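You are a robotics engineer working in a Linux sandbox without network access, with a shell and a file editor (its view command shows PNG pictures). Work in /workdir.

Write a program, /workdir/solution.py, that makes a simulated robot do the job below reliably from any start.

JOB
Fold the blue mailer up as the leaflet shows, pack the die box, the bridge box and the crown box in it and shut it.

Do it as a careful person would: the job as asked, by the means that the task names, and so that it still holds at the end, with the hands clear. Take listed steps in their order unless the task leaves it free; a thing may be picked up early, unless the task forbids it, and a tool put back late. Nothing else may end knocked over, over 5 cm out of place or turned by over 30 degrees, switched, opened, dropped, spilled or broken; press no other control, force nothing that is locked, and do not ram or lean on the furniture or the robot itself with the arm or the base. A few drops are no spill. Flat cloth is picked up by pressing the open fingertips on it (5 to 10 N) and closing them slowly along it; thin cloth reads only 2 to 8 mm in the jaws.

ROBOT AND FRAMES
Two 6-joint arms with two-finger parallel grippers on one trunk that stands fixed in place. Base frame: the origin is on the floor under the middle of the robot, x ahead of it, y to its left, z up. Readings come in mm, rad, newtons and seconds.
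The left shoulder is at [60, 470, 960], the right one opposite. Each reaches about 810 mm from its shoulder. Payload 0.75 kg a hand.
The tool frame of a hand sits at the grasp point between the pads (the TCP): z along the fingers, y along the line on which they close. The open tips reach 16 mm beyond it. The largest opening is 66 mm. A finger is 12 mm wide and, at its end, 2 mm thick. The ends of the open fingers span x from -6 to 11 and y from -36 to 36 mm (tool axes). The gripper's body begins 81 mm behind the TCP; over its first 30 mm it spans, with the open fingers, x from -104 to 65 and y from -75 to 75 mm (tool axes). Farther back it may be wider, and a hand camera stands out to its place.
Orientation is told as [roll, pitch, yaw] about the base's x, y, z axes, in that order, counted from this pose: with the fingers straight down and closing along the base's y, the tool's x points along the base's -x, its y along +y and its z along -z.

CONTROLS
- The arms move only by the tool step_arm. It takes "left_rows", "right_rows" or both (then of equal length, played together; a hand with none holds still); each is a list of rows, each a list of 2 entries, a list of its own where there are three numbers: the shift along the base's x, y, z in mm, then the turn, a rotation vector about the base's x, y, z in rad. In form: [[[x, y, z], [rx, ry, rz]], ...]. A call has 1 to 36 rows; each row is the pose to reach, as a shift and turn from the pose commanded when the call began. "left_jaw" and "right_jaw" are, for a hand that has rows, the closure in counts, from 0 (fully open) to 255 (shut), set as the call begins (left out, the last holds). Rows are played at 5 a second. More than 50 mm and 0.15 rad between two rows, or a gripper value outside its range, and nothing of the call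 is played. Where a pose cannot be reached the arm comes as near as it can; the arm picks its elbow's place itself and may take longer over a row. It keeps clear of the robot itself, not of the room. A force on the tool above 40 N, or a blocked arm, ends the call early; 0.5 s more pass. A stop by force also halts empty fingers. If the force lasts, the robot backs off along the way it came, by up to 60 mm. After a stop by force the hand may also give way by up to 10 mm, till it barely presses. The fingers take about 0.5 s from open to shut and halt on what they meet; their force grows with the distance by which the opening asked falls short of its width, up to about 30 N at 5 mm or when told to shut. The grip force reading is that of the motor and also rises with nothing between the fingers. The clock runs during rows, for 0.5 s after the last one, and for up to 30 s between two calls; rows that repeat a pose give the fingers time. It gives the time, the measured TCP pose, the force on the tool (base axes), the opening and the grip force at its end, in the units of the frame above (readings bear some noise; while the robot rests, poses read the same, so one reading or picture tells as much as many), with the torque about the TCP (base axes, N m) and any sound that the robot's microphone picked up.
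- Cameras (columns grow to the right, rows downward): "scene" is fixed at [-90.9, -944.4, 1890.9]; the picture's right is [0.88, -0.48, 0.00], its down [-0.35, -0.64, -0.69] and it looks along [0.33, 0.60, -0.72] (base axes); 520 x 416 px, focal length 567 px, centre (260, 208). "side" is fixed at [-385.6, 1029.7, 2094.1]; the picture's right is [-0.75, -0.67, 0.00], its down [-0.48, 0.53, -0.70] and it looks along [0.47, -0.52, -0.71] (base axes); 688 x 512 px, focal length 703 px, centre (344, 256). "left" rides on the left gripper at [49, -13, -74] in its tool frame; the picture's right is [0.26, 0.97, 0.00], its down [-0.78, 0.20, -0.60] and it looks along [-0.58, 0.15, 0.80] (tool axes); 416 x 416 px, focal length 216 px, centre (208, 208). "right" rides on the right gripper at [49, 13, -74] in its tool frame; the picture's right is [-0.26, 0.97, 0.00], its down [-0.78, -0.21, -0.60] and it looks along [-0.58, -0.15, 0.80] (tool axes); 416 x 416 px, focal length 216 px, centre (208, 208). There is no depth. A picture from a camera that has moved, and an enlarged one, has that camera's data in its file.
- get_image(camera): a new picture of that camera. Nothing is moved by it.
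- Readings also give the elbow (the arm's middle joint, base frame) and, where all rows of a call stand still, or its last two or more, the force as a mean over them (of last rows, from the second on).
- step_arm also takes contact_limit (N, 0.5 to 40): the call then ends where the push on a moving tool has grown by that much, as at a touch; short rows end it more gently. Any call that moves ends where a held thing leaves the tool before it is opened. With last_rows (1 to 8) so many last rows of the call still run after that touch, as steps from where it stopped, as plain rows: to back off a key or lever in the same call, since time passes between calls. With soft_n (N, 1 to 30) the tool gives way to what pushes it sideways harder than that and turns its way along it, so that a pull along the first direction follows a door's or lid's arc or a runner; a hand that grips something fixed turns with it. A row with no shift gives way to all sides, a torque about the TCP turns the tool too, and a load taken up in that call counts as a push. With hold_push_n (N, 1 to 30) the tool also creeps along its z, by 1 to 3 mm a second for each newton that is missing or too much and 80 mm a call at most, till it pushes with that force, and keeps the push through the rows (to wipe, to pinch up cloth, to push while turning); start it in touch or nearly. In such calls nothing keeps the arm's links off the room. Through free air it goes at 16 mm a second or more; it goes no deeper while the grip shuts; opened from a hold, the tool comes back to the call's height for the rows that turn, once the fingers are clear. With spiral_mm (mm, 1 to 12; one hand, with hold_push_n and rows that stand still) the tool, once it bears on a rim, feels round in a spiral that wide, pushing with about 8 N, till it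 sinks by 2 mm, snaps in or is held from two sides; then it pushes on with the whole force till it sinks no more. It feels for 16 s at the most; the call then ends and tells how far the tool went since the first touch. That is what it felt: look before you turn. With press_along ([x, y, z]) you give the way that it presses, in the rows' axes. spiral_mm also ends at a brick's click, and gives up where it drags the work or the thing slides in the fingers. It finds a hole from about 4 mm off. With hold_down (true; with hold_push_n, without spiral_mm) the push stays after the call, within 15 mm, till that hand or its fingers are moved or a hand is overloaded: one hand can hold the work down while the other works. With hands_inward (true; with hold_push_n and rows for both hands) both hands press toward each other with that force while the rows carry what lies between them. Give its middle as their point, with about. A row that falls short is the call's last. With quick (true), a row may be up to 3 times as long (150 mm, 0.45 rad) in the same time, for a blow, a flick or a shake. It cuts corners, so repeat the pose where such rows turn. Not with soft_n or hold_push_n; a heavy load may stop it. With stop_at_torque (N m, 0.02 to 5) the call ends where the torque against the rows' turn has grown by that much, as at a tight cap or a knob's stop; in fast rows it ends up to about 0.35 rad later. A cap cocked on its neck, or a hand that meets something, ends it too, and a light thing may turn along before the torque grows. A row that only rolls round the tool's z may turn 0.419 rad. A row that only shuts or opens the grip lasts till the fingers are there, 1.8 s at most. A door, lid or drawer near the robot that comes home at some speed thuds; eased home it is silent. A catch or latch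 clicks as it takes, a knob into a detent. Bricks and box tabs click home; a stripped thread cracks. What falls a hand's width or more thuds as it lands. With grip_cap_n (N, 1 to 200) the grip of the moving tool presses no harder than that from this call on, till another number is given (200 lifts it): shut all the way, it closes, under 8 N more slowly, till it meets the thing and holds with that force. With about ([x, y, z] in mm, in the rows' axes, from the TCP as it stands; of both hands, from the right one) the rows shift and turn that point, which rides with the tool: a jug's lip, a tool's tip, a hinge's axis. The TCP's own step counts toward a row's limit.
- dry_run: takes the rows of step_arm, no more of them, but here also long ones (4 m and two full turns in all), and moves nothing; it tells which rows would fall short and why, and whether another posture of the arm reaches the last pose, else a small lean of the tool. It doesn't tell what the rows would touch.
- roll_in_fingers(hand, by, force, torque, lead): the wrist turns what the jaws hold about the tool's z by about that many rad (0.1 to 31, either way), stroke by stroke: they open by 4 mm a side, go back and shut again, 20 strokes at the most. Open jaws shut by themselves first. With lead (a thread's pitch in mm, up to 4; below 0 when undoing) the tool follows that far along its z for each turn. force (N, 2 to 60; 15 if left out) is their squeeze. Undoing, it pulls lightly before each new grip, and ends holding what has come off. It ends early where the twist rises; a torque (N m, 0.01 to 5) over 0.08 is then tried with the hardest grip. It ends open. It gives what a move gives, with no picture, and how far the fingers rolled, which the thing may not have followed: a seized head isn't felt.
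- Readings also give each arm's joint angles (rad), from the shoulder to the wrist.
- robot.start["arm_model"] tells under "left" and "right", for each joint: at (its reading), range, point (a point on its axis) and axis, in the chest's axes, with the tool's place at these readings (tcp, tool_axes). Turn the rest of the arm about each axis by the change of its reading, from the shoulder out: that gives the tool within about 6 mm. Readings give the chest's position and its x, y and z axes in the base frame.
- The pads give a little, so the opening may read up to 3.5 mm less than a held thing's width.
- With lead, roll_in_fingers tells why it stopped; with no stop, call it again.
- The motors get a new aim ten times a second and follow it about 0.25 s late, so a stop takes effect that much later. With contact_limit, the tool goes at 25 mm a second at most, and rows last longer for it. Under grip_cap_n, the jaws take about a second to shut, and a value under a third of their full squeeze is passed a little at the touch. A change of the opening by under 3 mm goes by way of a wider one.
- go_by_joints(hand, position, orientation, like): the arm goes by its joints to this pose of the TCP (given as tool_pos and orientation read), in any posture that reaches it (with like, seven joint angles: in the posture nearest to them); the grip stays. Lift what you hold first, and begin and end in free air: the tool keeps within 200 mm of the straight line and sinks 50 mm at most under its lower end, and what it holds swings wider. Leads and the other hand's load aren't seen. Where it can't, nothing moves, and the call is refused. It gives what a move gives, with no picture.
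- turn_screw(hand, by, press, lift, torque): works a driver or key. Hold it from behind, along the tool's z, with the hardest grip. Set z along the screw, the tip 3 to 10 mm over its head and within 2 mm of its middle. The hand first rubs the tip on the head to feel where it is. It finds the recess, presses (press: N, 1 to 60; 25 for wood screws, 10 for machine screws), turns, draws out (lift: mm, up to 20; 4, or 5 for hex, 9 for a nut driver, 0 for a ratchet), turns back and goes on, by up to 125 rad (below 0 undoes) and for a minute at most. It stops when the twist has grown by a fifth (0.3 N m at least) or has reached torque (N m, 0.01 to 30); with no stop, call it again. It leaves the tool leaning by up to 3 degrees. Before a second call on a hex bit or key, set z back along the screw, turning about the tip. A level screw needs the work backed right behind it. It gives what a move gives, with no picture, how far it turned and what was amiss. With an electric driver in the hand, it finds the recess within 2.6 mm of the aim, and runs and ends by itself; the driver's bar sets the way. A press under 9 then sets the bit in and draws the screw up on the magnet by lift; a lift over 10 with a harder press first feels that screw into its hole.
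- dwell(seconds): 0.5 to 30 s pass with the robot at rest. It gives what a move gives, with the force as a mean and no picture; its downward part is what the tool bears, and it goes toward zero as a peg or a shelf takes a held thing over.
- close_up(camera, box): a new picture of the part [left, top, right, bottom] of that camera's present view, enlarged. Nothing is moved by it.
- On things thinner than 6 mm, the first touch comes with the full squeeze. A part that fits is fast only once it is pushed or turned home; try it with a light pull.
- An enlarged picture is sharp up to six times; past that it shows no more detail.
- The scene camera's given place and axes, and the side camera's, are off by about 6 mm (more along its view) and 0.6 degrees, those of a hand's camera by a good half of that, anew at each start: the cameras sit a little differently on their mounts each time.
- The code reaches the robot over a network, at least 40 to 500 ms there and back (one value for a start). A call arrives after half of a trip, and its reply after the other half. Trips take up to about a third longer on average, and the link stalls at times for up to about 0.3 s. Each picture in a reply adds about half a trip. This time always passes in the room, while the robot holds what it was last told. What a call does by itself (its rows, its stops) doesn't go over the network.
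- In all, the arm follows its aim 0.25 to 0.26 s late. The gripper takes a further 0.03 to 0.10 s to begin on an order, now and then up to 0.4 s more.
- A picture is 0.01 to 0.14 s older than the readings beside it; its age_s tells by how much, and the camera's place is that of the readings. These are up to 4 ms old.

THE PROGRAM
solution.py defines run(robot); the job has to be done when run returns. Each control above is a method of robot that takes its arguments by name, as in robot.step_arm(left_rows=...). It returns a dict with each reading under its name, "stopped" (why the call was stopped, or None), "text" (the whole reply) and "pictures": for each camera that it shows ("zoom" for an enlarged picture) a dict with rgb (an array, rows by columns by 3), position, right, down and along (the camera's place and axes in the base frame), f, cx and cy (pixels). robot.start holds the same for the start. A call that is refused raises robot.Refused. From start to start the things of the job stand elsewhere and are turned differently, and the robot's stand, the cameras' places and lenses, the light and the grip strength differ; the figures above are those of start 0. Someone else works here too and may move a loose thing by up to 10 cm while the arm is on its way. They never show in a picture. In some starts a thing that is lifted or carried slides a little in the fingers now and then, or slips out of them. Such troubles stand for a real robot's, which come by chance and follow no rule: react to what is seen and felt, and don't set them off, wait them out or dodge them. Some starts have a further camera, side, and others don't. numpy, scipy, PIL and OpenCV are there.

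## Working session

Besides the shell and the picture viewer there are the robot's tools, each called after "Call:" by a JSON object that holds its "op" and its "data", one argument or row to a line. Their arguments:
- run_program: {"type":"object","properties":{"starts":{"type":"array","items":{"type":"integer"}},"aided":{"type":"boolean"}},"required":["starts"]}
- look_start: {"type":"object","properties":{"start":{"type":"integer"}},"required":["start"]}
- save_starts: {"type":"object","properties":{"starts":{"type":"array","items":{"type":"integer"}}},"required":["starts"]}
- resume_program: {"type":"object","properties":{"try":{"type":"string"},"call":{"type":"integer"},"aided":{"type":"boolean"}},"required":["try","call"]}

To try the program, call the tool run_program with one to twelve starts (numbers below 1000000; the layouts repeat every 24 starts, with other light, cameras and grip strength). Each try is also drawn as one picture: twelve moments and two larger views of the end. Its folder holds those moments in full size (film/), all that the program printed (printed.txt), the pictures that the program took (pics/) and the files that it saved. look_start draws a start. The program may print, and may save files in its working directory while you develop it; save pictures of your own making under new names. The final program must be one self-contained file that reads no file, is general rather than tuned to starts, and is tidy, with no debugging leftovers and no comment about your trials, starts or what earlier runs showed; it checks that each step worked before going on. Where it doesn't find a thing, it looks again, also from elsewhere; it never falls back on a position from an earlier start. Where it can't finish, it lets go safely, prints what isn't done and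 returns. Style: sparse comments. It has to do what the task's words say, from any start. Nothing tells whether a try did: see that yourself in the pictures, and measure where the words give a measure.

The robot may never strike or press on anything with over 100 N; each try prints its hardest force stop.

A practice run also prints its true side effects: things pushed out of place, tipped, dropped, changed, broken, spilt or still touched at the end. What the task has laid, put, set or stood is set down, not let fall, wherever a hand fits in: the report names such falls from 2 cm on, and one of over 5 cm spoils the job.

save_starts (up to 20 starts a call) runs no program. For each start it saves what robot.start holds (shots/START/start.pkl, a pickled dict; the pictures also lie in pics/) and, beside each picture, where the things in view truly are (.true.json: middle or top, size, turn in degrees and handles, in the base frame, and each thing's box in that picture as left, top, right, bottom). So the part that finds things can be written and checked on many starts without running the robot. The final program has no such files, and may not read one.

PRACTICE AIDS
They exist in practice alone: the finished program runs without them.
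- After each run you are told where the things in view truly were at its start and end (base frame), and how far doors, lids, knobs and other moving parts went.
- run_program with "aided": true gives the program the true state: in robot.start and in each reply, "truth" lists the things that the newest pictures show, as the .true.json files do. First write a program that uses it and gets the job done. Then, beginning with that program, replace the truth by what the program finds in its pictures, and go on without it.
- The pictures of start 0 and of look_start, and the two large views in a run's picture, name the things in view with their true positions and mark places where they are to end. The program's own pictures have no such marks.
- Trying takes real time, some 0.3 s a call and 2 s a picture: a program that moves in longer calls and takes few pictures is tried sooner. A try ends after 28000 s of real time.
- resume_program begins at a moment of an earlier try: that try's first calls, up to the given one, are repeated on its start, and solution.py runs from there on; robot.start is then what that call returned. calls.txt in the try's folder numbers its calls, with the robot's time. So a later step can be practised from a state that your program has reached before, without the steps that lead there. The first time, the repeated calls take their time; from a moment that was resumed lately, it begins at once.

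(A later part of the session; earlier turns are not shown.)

```bash
cd /workdir && wc -l src/*.py && ls
```

```text
  245 src/arm.py
   79 src/calib.py
   20 src/e1.py
   33 src/e10.py
   16 src/e11.py
   26 src/e12.py
   19 src/e13.py
   27 src/e2.py
   17 src/e3.py
   32 src/e4.py
   28 src/e5.py
   21 src/e6.py
   11 src/e7.py
   29 src/e8.py
    9 src/e9.py
  117 src/eyes.py
   41 src/head.py
  364 src/job.py
  161 src/model.py
  206 src/vision.py
   90 src/x_dev.py
   75 src/x_lib.py
 1666 total
cal16.pkl
cal22.pkl
cal4.pkl
dbg.py
dev.py
f1.py
fing.pkl
fmap.py
geo1.py
mk.py
mock.py
mont.py
pics
rect.py
runs
shots
solution.py
src
start0
t1.py
t10.py
t11.py
t2.py
t3.py
t4.py
t5.py
t6.py
t7.py
t8.py
t9.py
top.py
```

```bash
cd /workdir && cat src/head.py src/model.py src/arm.py
```

```text
import copy
import itertools

import cv2
import numpy as np
from scipy.optimize import least_squares
from scipy.spatial.distance import cdist
from scipy.spatial.transform import Rotation

UP = np.array([0, 0, 1.0])


class Trouble(Exception):
    """A step that could not be done."""


class NoWay(Trouble):
    """A step for which no clear poses were found."""


def turn(vector):
    return Rotation.from_rotvec(vector).as_matrix()


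def rotvec(R):
    return Rotation.from_matrix(R).as_rotvec()


def unit(v):
    v = np.asarray(v, float)
    return v / np.linalg.norm(v)


def cos(degrees):
    return np.cos(np.radians(degrees))


def sin(degrees):
    return np.sin(np.radians(degrees))


# ---------------------------------------------------------------- the mailer
# Mailer axes: u toward the lid, v to the left, w up from the card's middle plane.
TABLE = 740.0
CARD = 3.0
HALF_U, HALF_V, WALL = 56.5, 88.25, 65.0


def _mirror(half):
    return half + [(u, -v) for u, v in reversed(half)]


def _arc(u, v, r, a0, a1, n):
    return [(u + r * np.cos(a), v + r * np.sin(a)) for a in np.radians(np.linspace(a0, a1, n))]


def _panels():
    """name: (parent, a point on the crease, direction away from it, outline)"""
    ear = [(59.9, 85), (59.9, 133.7), (63.5, 137.3), (103.3, 137.3), (117.2, 113.1), (119.7, 85)]
    wing = [(125.0, 76.7), (126.5, 86.6), (129.9, 96.5), (135.8, 105.8), (144.8, 114.5), (156.4, 124),
            (169.7, 133.4), (204.5, 133.4), (225.0, 76.7)]
    out = {
        'base': (None, (0, 0), (1, 0), _mirror([(-HALF_U, HALF_V), (HALF_U, HALF_V)])),
        'front': ('base', (-HALF_U, 0), (-1, 0), _mirror([(-121.5, 86), (-HALF_U, 86)])),
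        'back': ('base', (HALF_U, 0), (1, 0), _mirror([(HALF_U, 86), (121.5, 86)])),
        'lid': ('back', (121.5, 0), (1, 0), _mirror([(121.5, 78), (231.3, 78)])),
        'tuck': ('lid', (231.3, 0), (1, 0), _mirror([(231.3, 72.7)] + _arc(268.5, 50.7, 22, 90, 0, 5))),
    }
    for s in (1, -1):
        def side(points, su=1):
            return [(su * u, s * v) for u, v in points]
        out['front_ear', s] = ('front', (0, 85 * s), (0, s), side(ear, -1))
        out['back_ear', s] = ('back', (0, 85 * s), (0, s), side(ear))
        out['wing', s] = ('lid', (0, 76.7 * s), (0, s), side(wing))
        out['outer', s] = ('base', (0, HALF_V * s), (0, s),
                           side([(-58, HALF_V), (-58, 153.25), (58, 153.25), (58, HALF_V)]))
        out['top', s] = (('outer', s), (0, 153.25 * s), (0, s),
                         side([(-53.8, 153.25), (-53.8, 160.25), (53.8, 160.25), (53.8, 153.25)]))
        out['inner', s] = (('top', s), (0, 160.25 * s), (0, s),
                           side([(-53.8, 160.25), (-50.8, 223.2), (50.8, 223.2), (53.8, 160.25)]))
    return out


PANELS = _panels()
NAMES = list(PANELS)
INDEX = {n: i for i, n in enumerate(NAMES)}
PARENT = [INDEX.get(PANELS[n][0], -1) for n in NAMES]
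PIVOT = np.array([[*PANELS[n][1], 0] for n in NAMES], float)
AXIS = np.cross([[*PANELS[n][2], 0] for n in NAMES], [0, 0, 1.0])
OUTLINE = [np.array(PANELS[n][3], float) for n in NAMES]
MOVES = np.eye(len(NAMES), dtype=bool)
for _i in range(1, len(NAMES)):
    MOVES[_i] |= MOVES[PARENT[_i]]


def _inside(i, uv, margin=0.0):
    """Which of these points of the flat blank lie in panel i, grown by margin."""
    a = OUTLINE[i]
    e = np.roll(a, -1, 0) - a
    n = np.column_stack([e[:, 1], -e[:, 0]]) / np.linalg.norm(e, axis=1)[:, None]
    n *= np.sign(((a - a.mean(0)) * n).sum(1))[:, None]
    return (uv @ n.T - (a * n).sum(1) < margin).all(-1)


def _edge_samples(step=4.0):
    """Rows of panel, u, v, outward normal, and the crease that the edge lies on (0 for a cut edge)."""
    rows = []

    def add(i, a, b, centre, sign=1):
        a, b = np.asarray(a, float), np.asarray(b, float)
        length = np.linalg.norm(b - a)
        n = np.array([b[1] - a[1], a[0] - b[0]]) / length
        n *= sign * np.sign(n @ (a - centre))
        count = max(1, int(length / step))
        for t in (np.arange(count) + 0.5) / count:
            p = a + t * (b - a)
            crease = 0
            for j in range(len(NAMES)):
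                if sign > 0 and (PARENT[j] == i or PARENT[i] == j) and _inside(j, (p + 0.7 * n)[None])[0]:
                    crease = max(i, j)
            notch = NAMES[i] == 'front' and p[0] < -121 and abs(p[1]) < 12
            tab = abs(p[1]) > 223 and 17 < abs(p[0]) < 42
            if not notch and not tab:
                rows.append([i, *p, *n, crease])

    for i, poly in enumerate(OUTLINE):
        for a, b in zip(poly, np.roll(poly, -1, 0)):
            add(i, a, b, poly.mean(0))
    for su in (1, -1):
        for sv in (1, -1):
            slot = np.array([(18, 79), (41.6, 79), (41.6, 83.3), (18, 83.3)]) * [su, sv]
            for a, b in zip(slot, np.roll(slot, -1, 0)):
                add(0, a, b, slot.mean(0), -1)
    notch = _arc(-121.5, 0, 10.5, -75, 75, 6)
    for a, b in zip(notch, notch[1:]):
        add(INDEX['front'], a, b, np.array([-121.5, 0]), -1)
    return np.array(rows)


EDGES = _edge_samples()
_grid = np.mgrid[-120:292:9, -220:224:9].reshape(2, -1).T
SURFACE = [np.vstack([_grid[_inside(i, _grid)], EDGES[EDGES[:, 0] == i, 1:3]]) for i in range(len(NAMES))]


class Mailer:
    """The mailer's pose and the angles of its creases."""

    def __init__(self, x, y, yaw):
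        self.p = np.array([x, y, TABLE + CARD / 2])
        self.R = turn([0, 0, yaw])
        self.angle = np.zeros(len(NAMES))

    def copy(self):
        return copy.deepcopy(self)

    def __getitem__(self, name):
        return np.degrees(self.angle[INDEX[name]])

    def __setitem__(self, name, degrees):
        self.angle[INDEX[name]] = np.radians(degrees)

    @property
    def yaw(self):
        return np.arctan2(self.R[1, 0], self.R[0, 0])

    def at(self, u, v, w):
        return self.p + self.R @ [u, v, w]

    def local(self, point):
        return (point - self.p) @ self.R

    def frames(self):
        Rs, ps = [self.R], [self.p]
        folds = Rotation.from_rotvec(AXIS * self.angle[:, None]).as_matrix()
        for i in range(1, len(NAMES)):
            R = Rs[PARENT[i]] @ folds[i]
            ps.append(ps[PARENT[i]] + (Rs[PARENT[i]] - R) @ PIVOT[i])
            Rs.append(R)
        return np.array(Rs), np.array(ps)

    def on(self, name, u, v, w=0.0):
        """Where a point of the flat blank now is."""
        Rs, ps = self.frames()
        return ps[INDEX[name]] + Rs[INDEX[name]] @ [u, v, w]

    def folded(self, angles):
        other = self.copy()
        for name, degrees in angles.items():
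            other[name] = degrees
        return other

    def tipped(self, name, degrees):
        """Folded at this panel's crease, with the panel staying where it is."""
        other = self.folded({name: degrees})
        (R0, p0), (R1, p1) = ([part[INDEX[name]] for part in m.frames()] for m in (self, other))
        other.R, other.p = R0 @ R1.T @ self.R, p0 + R0 @ R1.T @ (self.p - p1)
        return other

    def cloud(self, without=()):
        """Points all over the card."""
        return np.vstack([p + uv[:0 if name in without else None] @ R[:, :2].T
                          for name, uv, R, p in zip(NAMES, SURFACE, *self.frames())])
# ---------------------------------------------------------------- the arms
TOOL_DOWN = np.diag([-1.0, 1, -1])
TIP = np.array([3.2, 0, 16.0])
OPEN = 66.0


def _spin(axis, a):
    c, s = np.cos(a), np.sin(a)
    return np.array({'x': [[1, 0, 0], [0, c, -s], [0, s, c]], 'y': [[c, 0, s], [0, 1, 0], [-s, 0, c]],
                     'z': [[c, -s, 0], [s, c, 0], [0, 0, 1]]}[axis])


def pointing(heading, dip=90, roll=0):
    """Tool axes with the fingers at this heading and dip; without roll they close level, across the heading."""
    heading, dip, roll = np.radians([heading, dip, roll])
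    return _spin('z', heading) @ _spin('y', dip - np.pi / 2) @ TOOL_DOWN @ _spin('z', roll)


# The hand's body as blocks (low and high corner), from the fingertips: slide rail, both cameras, wrist.
BLOCKS = np.array([((-22, -78, -127), (22, 78, -97)), ((22, -20, -110), (62, 20, -82)),
                   ((-108, -22, -161), (-30, 22, -116)), ((-30, -30, -230), (30, 30, -127))], float)
BODY = np.array([(x, y, z) for low, high in BLOCKS
                 for x in np.linspace(low[0], high[0], 3) for y in np.linspace(low[1], high[1], 2 + int(high[1] / 20))
                 for z in np.linspace(low[2], high[2], 2 + int((high[2] - low[2]) / 40))])


def hand_points(p, R, width):
    fingers = [(x * (5 + 0.345 * d), s * (width / 2 + y), -d) for d in (0, 15, 30, 50, 70)
               for x in (-1, 1) for s in (1, -1) for y in (0.1 * d, 2.2 + 0.43 * d)]
    return p + np.vstack([BODY, fingers]) @ R.T


def body_gap(points, p, R):
    local = ((points - p) @ R)[:, None]
    return np.sqrt((np.maximum(np.maximum(BLOCKS[:, 0] - local, local - BLOCKS[:, 1]), 0) ** 2).sum(2).min(initial=1e6))


def finger_gap(points, p, R, width):
    x, y, z = ((points - p) @ R).T
    d, y = np.clip(-z, 0, 72), np.abs(y) - width / 2
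    outside = [np.abs(x) - 5 - 0.345 * d, np.maximum(0.1 * d - y, y - 2.2 - 0.43 * d), np.maximum(z, -97 - z)]
    return np.sqrt((np.maximum(outside, 0) ** 2).sum(0).min(initial=1e6))


class Arm:
    """One arm. Joints: azimuth, shoulder, elbow, forearm roll, wrist pitch, wrist roll.

    Its poses are those of the point midway between the fingertips, corrected by the calibration."""
    LOW = np.array([-3.0, -1.7, 0.55, -2.95, 0.25, -2.95])
    HIGH = np.array([3.0, 1.2, 3.0, 2.95, 2.1, 2.95])
    STIFFNESS = np.array([43, 265, 227, 10.4, 37, 10.4])
    UPPER, FORE, HAND = 305.94, 300.0, 199.7
    BEND = np.arctan2(60, 300)
    FLANGE = np.array([[0, 0, 1.0], [0, 1, 0], [-1, 0, 0]])

    def __init__(self, name, start):
        self.name, self.side = name, 1 if name == 'left' else -1
        self.shoulder = np.array(start['chest position']) + [60, 470 * self.side, 0]
        self.offset, self.mount = np.zeros(6), np.zeros(6)
        self.read(start)
        self.restart(self.tool(self.q))

    def read(self, reply):
        s = -self.side
        self.q = np.array(reply[self.name + '_joint angles'])[[0, 1, 3, 4, 5, 6]] * [s, 1, 1, s, 1, s]
        self.width = reply[self.name + '_grip_width']
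        self.told = (np.array(reply[self.name + '_tool_pos']),
                     Rotation.from_euler('xyz', reply[self.name + '_orientation']).as_matrix() @ TOOL_DOWN)

    def restart(self, sent):
        self.sent, self.goal = sent, self.q.copy()
        self.way, self.trim, self.force = np.zeros(6), np.zeros(6), np.zeros(3)

    def chain(self, q):
        """Elbow, wrist and the tool's axes."""
        R = _spin('z', q[0])
        elbow = self.shoulder + R @ _spin('y', q[1] + self.BEND)[:, 2] * self.UPPER
        R = R @ _spin('y', q[1] + q[2] - np.pi / 2)
        return elbow, elbow + R[:, 0] * self.FORE, R @ _spin('x', q[3]) @ _spin('y', q[4]) @ _spin('x', q[5]) @ self.FLANGE

    def tool(self, q):
        _, wrist, R = self.chain(q)
        return wrist + R[:, 2] * self.HAND, R

    def pose(self, q):
        p, R = self.tool(q + self.offset)
        return p + R @ TIP, R

    @property
    def p(self):
        return self.pose(self.q)[0]

    @property
    def R(self):
        return self.pose(self.q)[1]

    @property
    def aim(self):
        return self.pose(self.goal)

    def swing(self, R):
        return np.linalg.norm(rotvec(R @ self.aim[1].T))

    def joints(self, p, R):
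        d = p - R @ TIP - R[:, 2] * self.HAND - self.shoulder
        a, b, reach = self.UPPER, self.FORE, np.linalg.norm(d)
        lift = np.arccos(np.clip((a * a + reach * reach - b * b) / (2 * a * reach), -1, 1))
        bend = np.arccos(np.clip((reach * reach - a * a - b * b) / (2 * a * b), -1, 1))
        q = [np.arctan2(d[1], d[0]), np.arctan2(np.hypot(d[0], d[1]), d[2]) - lift - self.BEND, bend + self.BEND]
        W = (_spin('z', q[0]) @ _spin('y', q[1] + q[2] - np.pi / 2)).T @ R @ self.FLANGE.T
        wrist = [np.arctan2(W[1, 0], -W[2, 0]), np.arccos(np.clip(W[0, 0], -1, 1)), np.arctan2(W[0, 1], W[0, 2])]
        return np.array(q + wrist) - self.offset

    def room(self, poses):
        """How far, in rad, these poses in a row stay from the joints' limits."""
        q = np.unwrap([self.joints(*pose[:2]) for pose in poses], axis=0)
        return min((q - self.LOW).min(), (self.HIGH - q).min())

    def torque(self, q, force):
        here = self.pose(q)[0]
        return np.array([(self.pose(q + 1e-3 * e)[0] - here) @ force for e in np.eye(6)])

    def command(self, q, force):
        """Takes q as the next goal; gives the pose to ask for, allowing for sag, friction and a force to exert."""
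        elbow, wrist, R = self.chain(q)
        out = np.array([np.cos(q[0]), np.sin(q[0]), 0])
        upper, fore, hand = (elbow - self.shoulder) @ out, (wrist - elbow) @ out, R[:, 2] @ out
        sag = np.array([0, 0.0564 * upper + 0.0386 * fore + 2.84 * hand, 0.0273 * fore + 2 * hand, 0, 0, 0])
        sag[3:5] = 5 * np.hypot(*R[:2, 2]) * np.array([0, np.cos(q[3])])
        friction = np.array([5.4, 0.5 + 0.53 * abs(sag[1]), 6.9, 2.5, 2.2, 5.0])
        spring = self.torque(q, force) / self.STIFFNESS if force.any() else 0
        self.way = np.clip(self.way + (q - self.goal) / 0.0015, -1, 1)
        self.trim *= np.exp(-np.abs(q - self.goal) / 0.15)
        self.goal, self.force = q, force
        return self.tool(q + (self.way * friction - sag) / 1000 + spring + self.trim)

    def between(self, a, b, t):
        """The pose at share t of the way between two sets of joint angles."""
        (p0, R0), (p1, R1) = self.pose(a), self.pose(b)
        if np.abs(b - a)[3:].max() < 0.8:
            R = turn(t * rotvec(R1 @ R0.T)) @ R0
        else:
            R = self.pose(a + t * (b - a))[1]
        return p0 + t * (p1 - p0), R

    def camera(self, picture):
        """Where the hand's camera is said to sit, in tool axes."""
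        p, R = self.told
        axes = np.column_stack([picture['right'], picture['down'], picture['along']])
        return (np.array(picture['position']) - p) @ R, Rotation.from_matrix(R.T @ axes).as_matrix()


def counts(width):
    return int(np.interp(width, [0, 0.5, 4, 14, 25, 45, 56, OPEN], [255, 250, 240, 200, 160, 80, 40, 0]))


class Body:
    """Both arms, moved along fingertip poses (place, axes) or (place, axes, force to exert)."""

    def __init__(self, robot):
        self.robot = robot
        self.left, self.right = self.arms = [Arm(name, robot.start) for name in ('left', 'right')]

    def call(self, control, **arguments):
        reply = getattr(self.robot, control)(**arguments)
        if 'left_tool_pos' in reply:
            for arm in self.arms:
                arm.read(reply)
        return reply

    def jump(self, arm, p, R):
        """Goes by the joints, in free air; afterwards the commanded pose is known for sure."""
        q = arm.joints(p, R)
        p, R = arm.tool(q)
        s = -arm.side
        self.call('go_by_joints', hand=arm.name, position=p.tolist(), like=np.insert(q * [s, 1, 1, s, 1, s], 2, 0).tolist(),
                  orientation=Rotation.from_matrix(R @ TOOL_DOWN).as_euler('xyz').tolist())
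        arm.restart((p, R))

    def move(self, paths, speed=140, jaws=None, rest=0, **options):
        """paths: for each arm a list of poses; the arms go through theirs in step. jaws: openings in mm."""
        plans = {arm: [] for arm in paths}
        for k in range(max(map(len, paths.values()))):
            legs, rows = {}, 1
            for arm, path in paths.items():
                p, R, *force = path[min(k, len(path) - 1)]
                q0, f0 = plans[arm][-1] if plans[arm] else (arm.goal, arm.force)
                q = arm.joints(np.asarray(p, float), R)
                if np.linalg.norm(arm.pose(q)[0] - p) > 3:
                    raise Trouble(f'the {arm.name} arm cannot reach {np.round(p)}')
                legs[arm] = q0, q, f0, np.array(force[0] if force else np.zeros(3), float)
                probes = [arm.between(q0, q, t) for t in np.linspace(0, 1, 5)]
                swing = 4 * max(np.linalg.norm(rotvec(b[1] @ a[1].T)) for a, b in zip(probes, probes[1:]))
                rows = max(rows, swing / min(0.115, speed / 700), np.linalg.norm(p - probes[0][0]) / (speed / 5),
                           np.linalg.norm(legs[arm][3] - f0) / 4)
            rows = int(np.ceil(rows))
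            for arm, (q0, q, f0, f) in legs.items():
                plans[arm] += [(arm.joints(*arm.between(q0, q, t)), f0 + t * (f - f0)) for t in np.arange(1, rows + 1) / rows]
        poses = {arm: [arm.command(*step) for step in plan + plan[-1:] * rest] for arm, plan in plans.items()}
        options.update({arm.name + '_jaw': counts(width) for arm, width in (jaws or {}).items()})
        self.play(poses, options)

    def play(self, poses, options):
        def gap(a, b):
            return max(np.linalg.norm(a[0] - b[0]) / 48, np.linalg.norm(rotvec(a[1] @ b[1].T)) / 0.145)

        while any(poses.values()):
            rows, last = {arm: [] for arm in poses}, {arm: arm.sent for arm in poses}
            for _ in range(36):
                if not any(poses.values()) or any(r and np.linalg.norm(r[-1][1]) > 2.8 for r in rows.values()):
                    break
                share = 1 / np.ceil(max(gap(poses[arm][0], last[arm]) for arm in poses) + 1e-9)
                for arm in poses:
                    (p0, R0), (p, R) = last[arm], poses[arm].pop(0) if share == 1 else poses[arm][0]
                    p, R = last[arm] = p0 + share * (p - p0), turn(share * rotvec(R @ R0.T)) @ R0
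                    rows[arm].append([(p - arm.sent[0]).tolist(), rotvec(R @ arm.sent[1].T).tolist()])
            reply = self.call('step_arm', **{arm.name + '_rows': rows[arm] for arm in rows}, **options)
            short = [key for key in reply if 'out of reach' in key or 'short' in key]
            for arm in poses:
                arm.sent = last[arm]
            if reply['stopped'] or short:
                for arm in poses:
                    arm.restart(arm.told)
                raise Trouble(f"a move was cut short: {reply['stopped'] or short[0]}")

    def settle(self, *arms, within=1.2):
        """Works off what the joints still lack of their goals."""
        for _ in range(3):
            poses = {}
            for arm in arms:
                if np.linalg.norm(arm.p - arm.aim[0]) > within:
                    lack = arm.goal - arm.q
                    off = np.abs(lack) > 0.0012
                    onward = np.sign(lack) * arm.way > 0.5
                    arm.trim += np.clip(lack, -0.03, 0.03) * (off & onward)
                    arm.way = np.where(off, np.sign(lack), arm.way)
                    poses[arm] = [arm.command(arm.goal, arm.force)]
            if not poses:
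                break
            self.play(poses, {})

    def grip(self, arm, width, **options):
        self.move({arm: [(*arm.aim, arm.force)]}, jaws={arm: width}, rest=1, **options)
```

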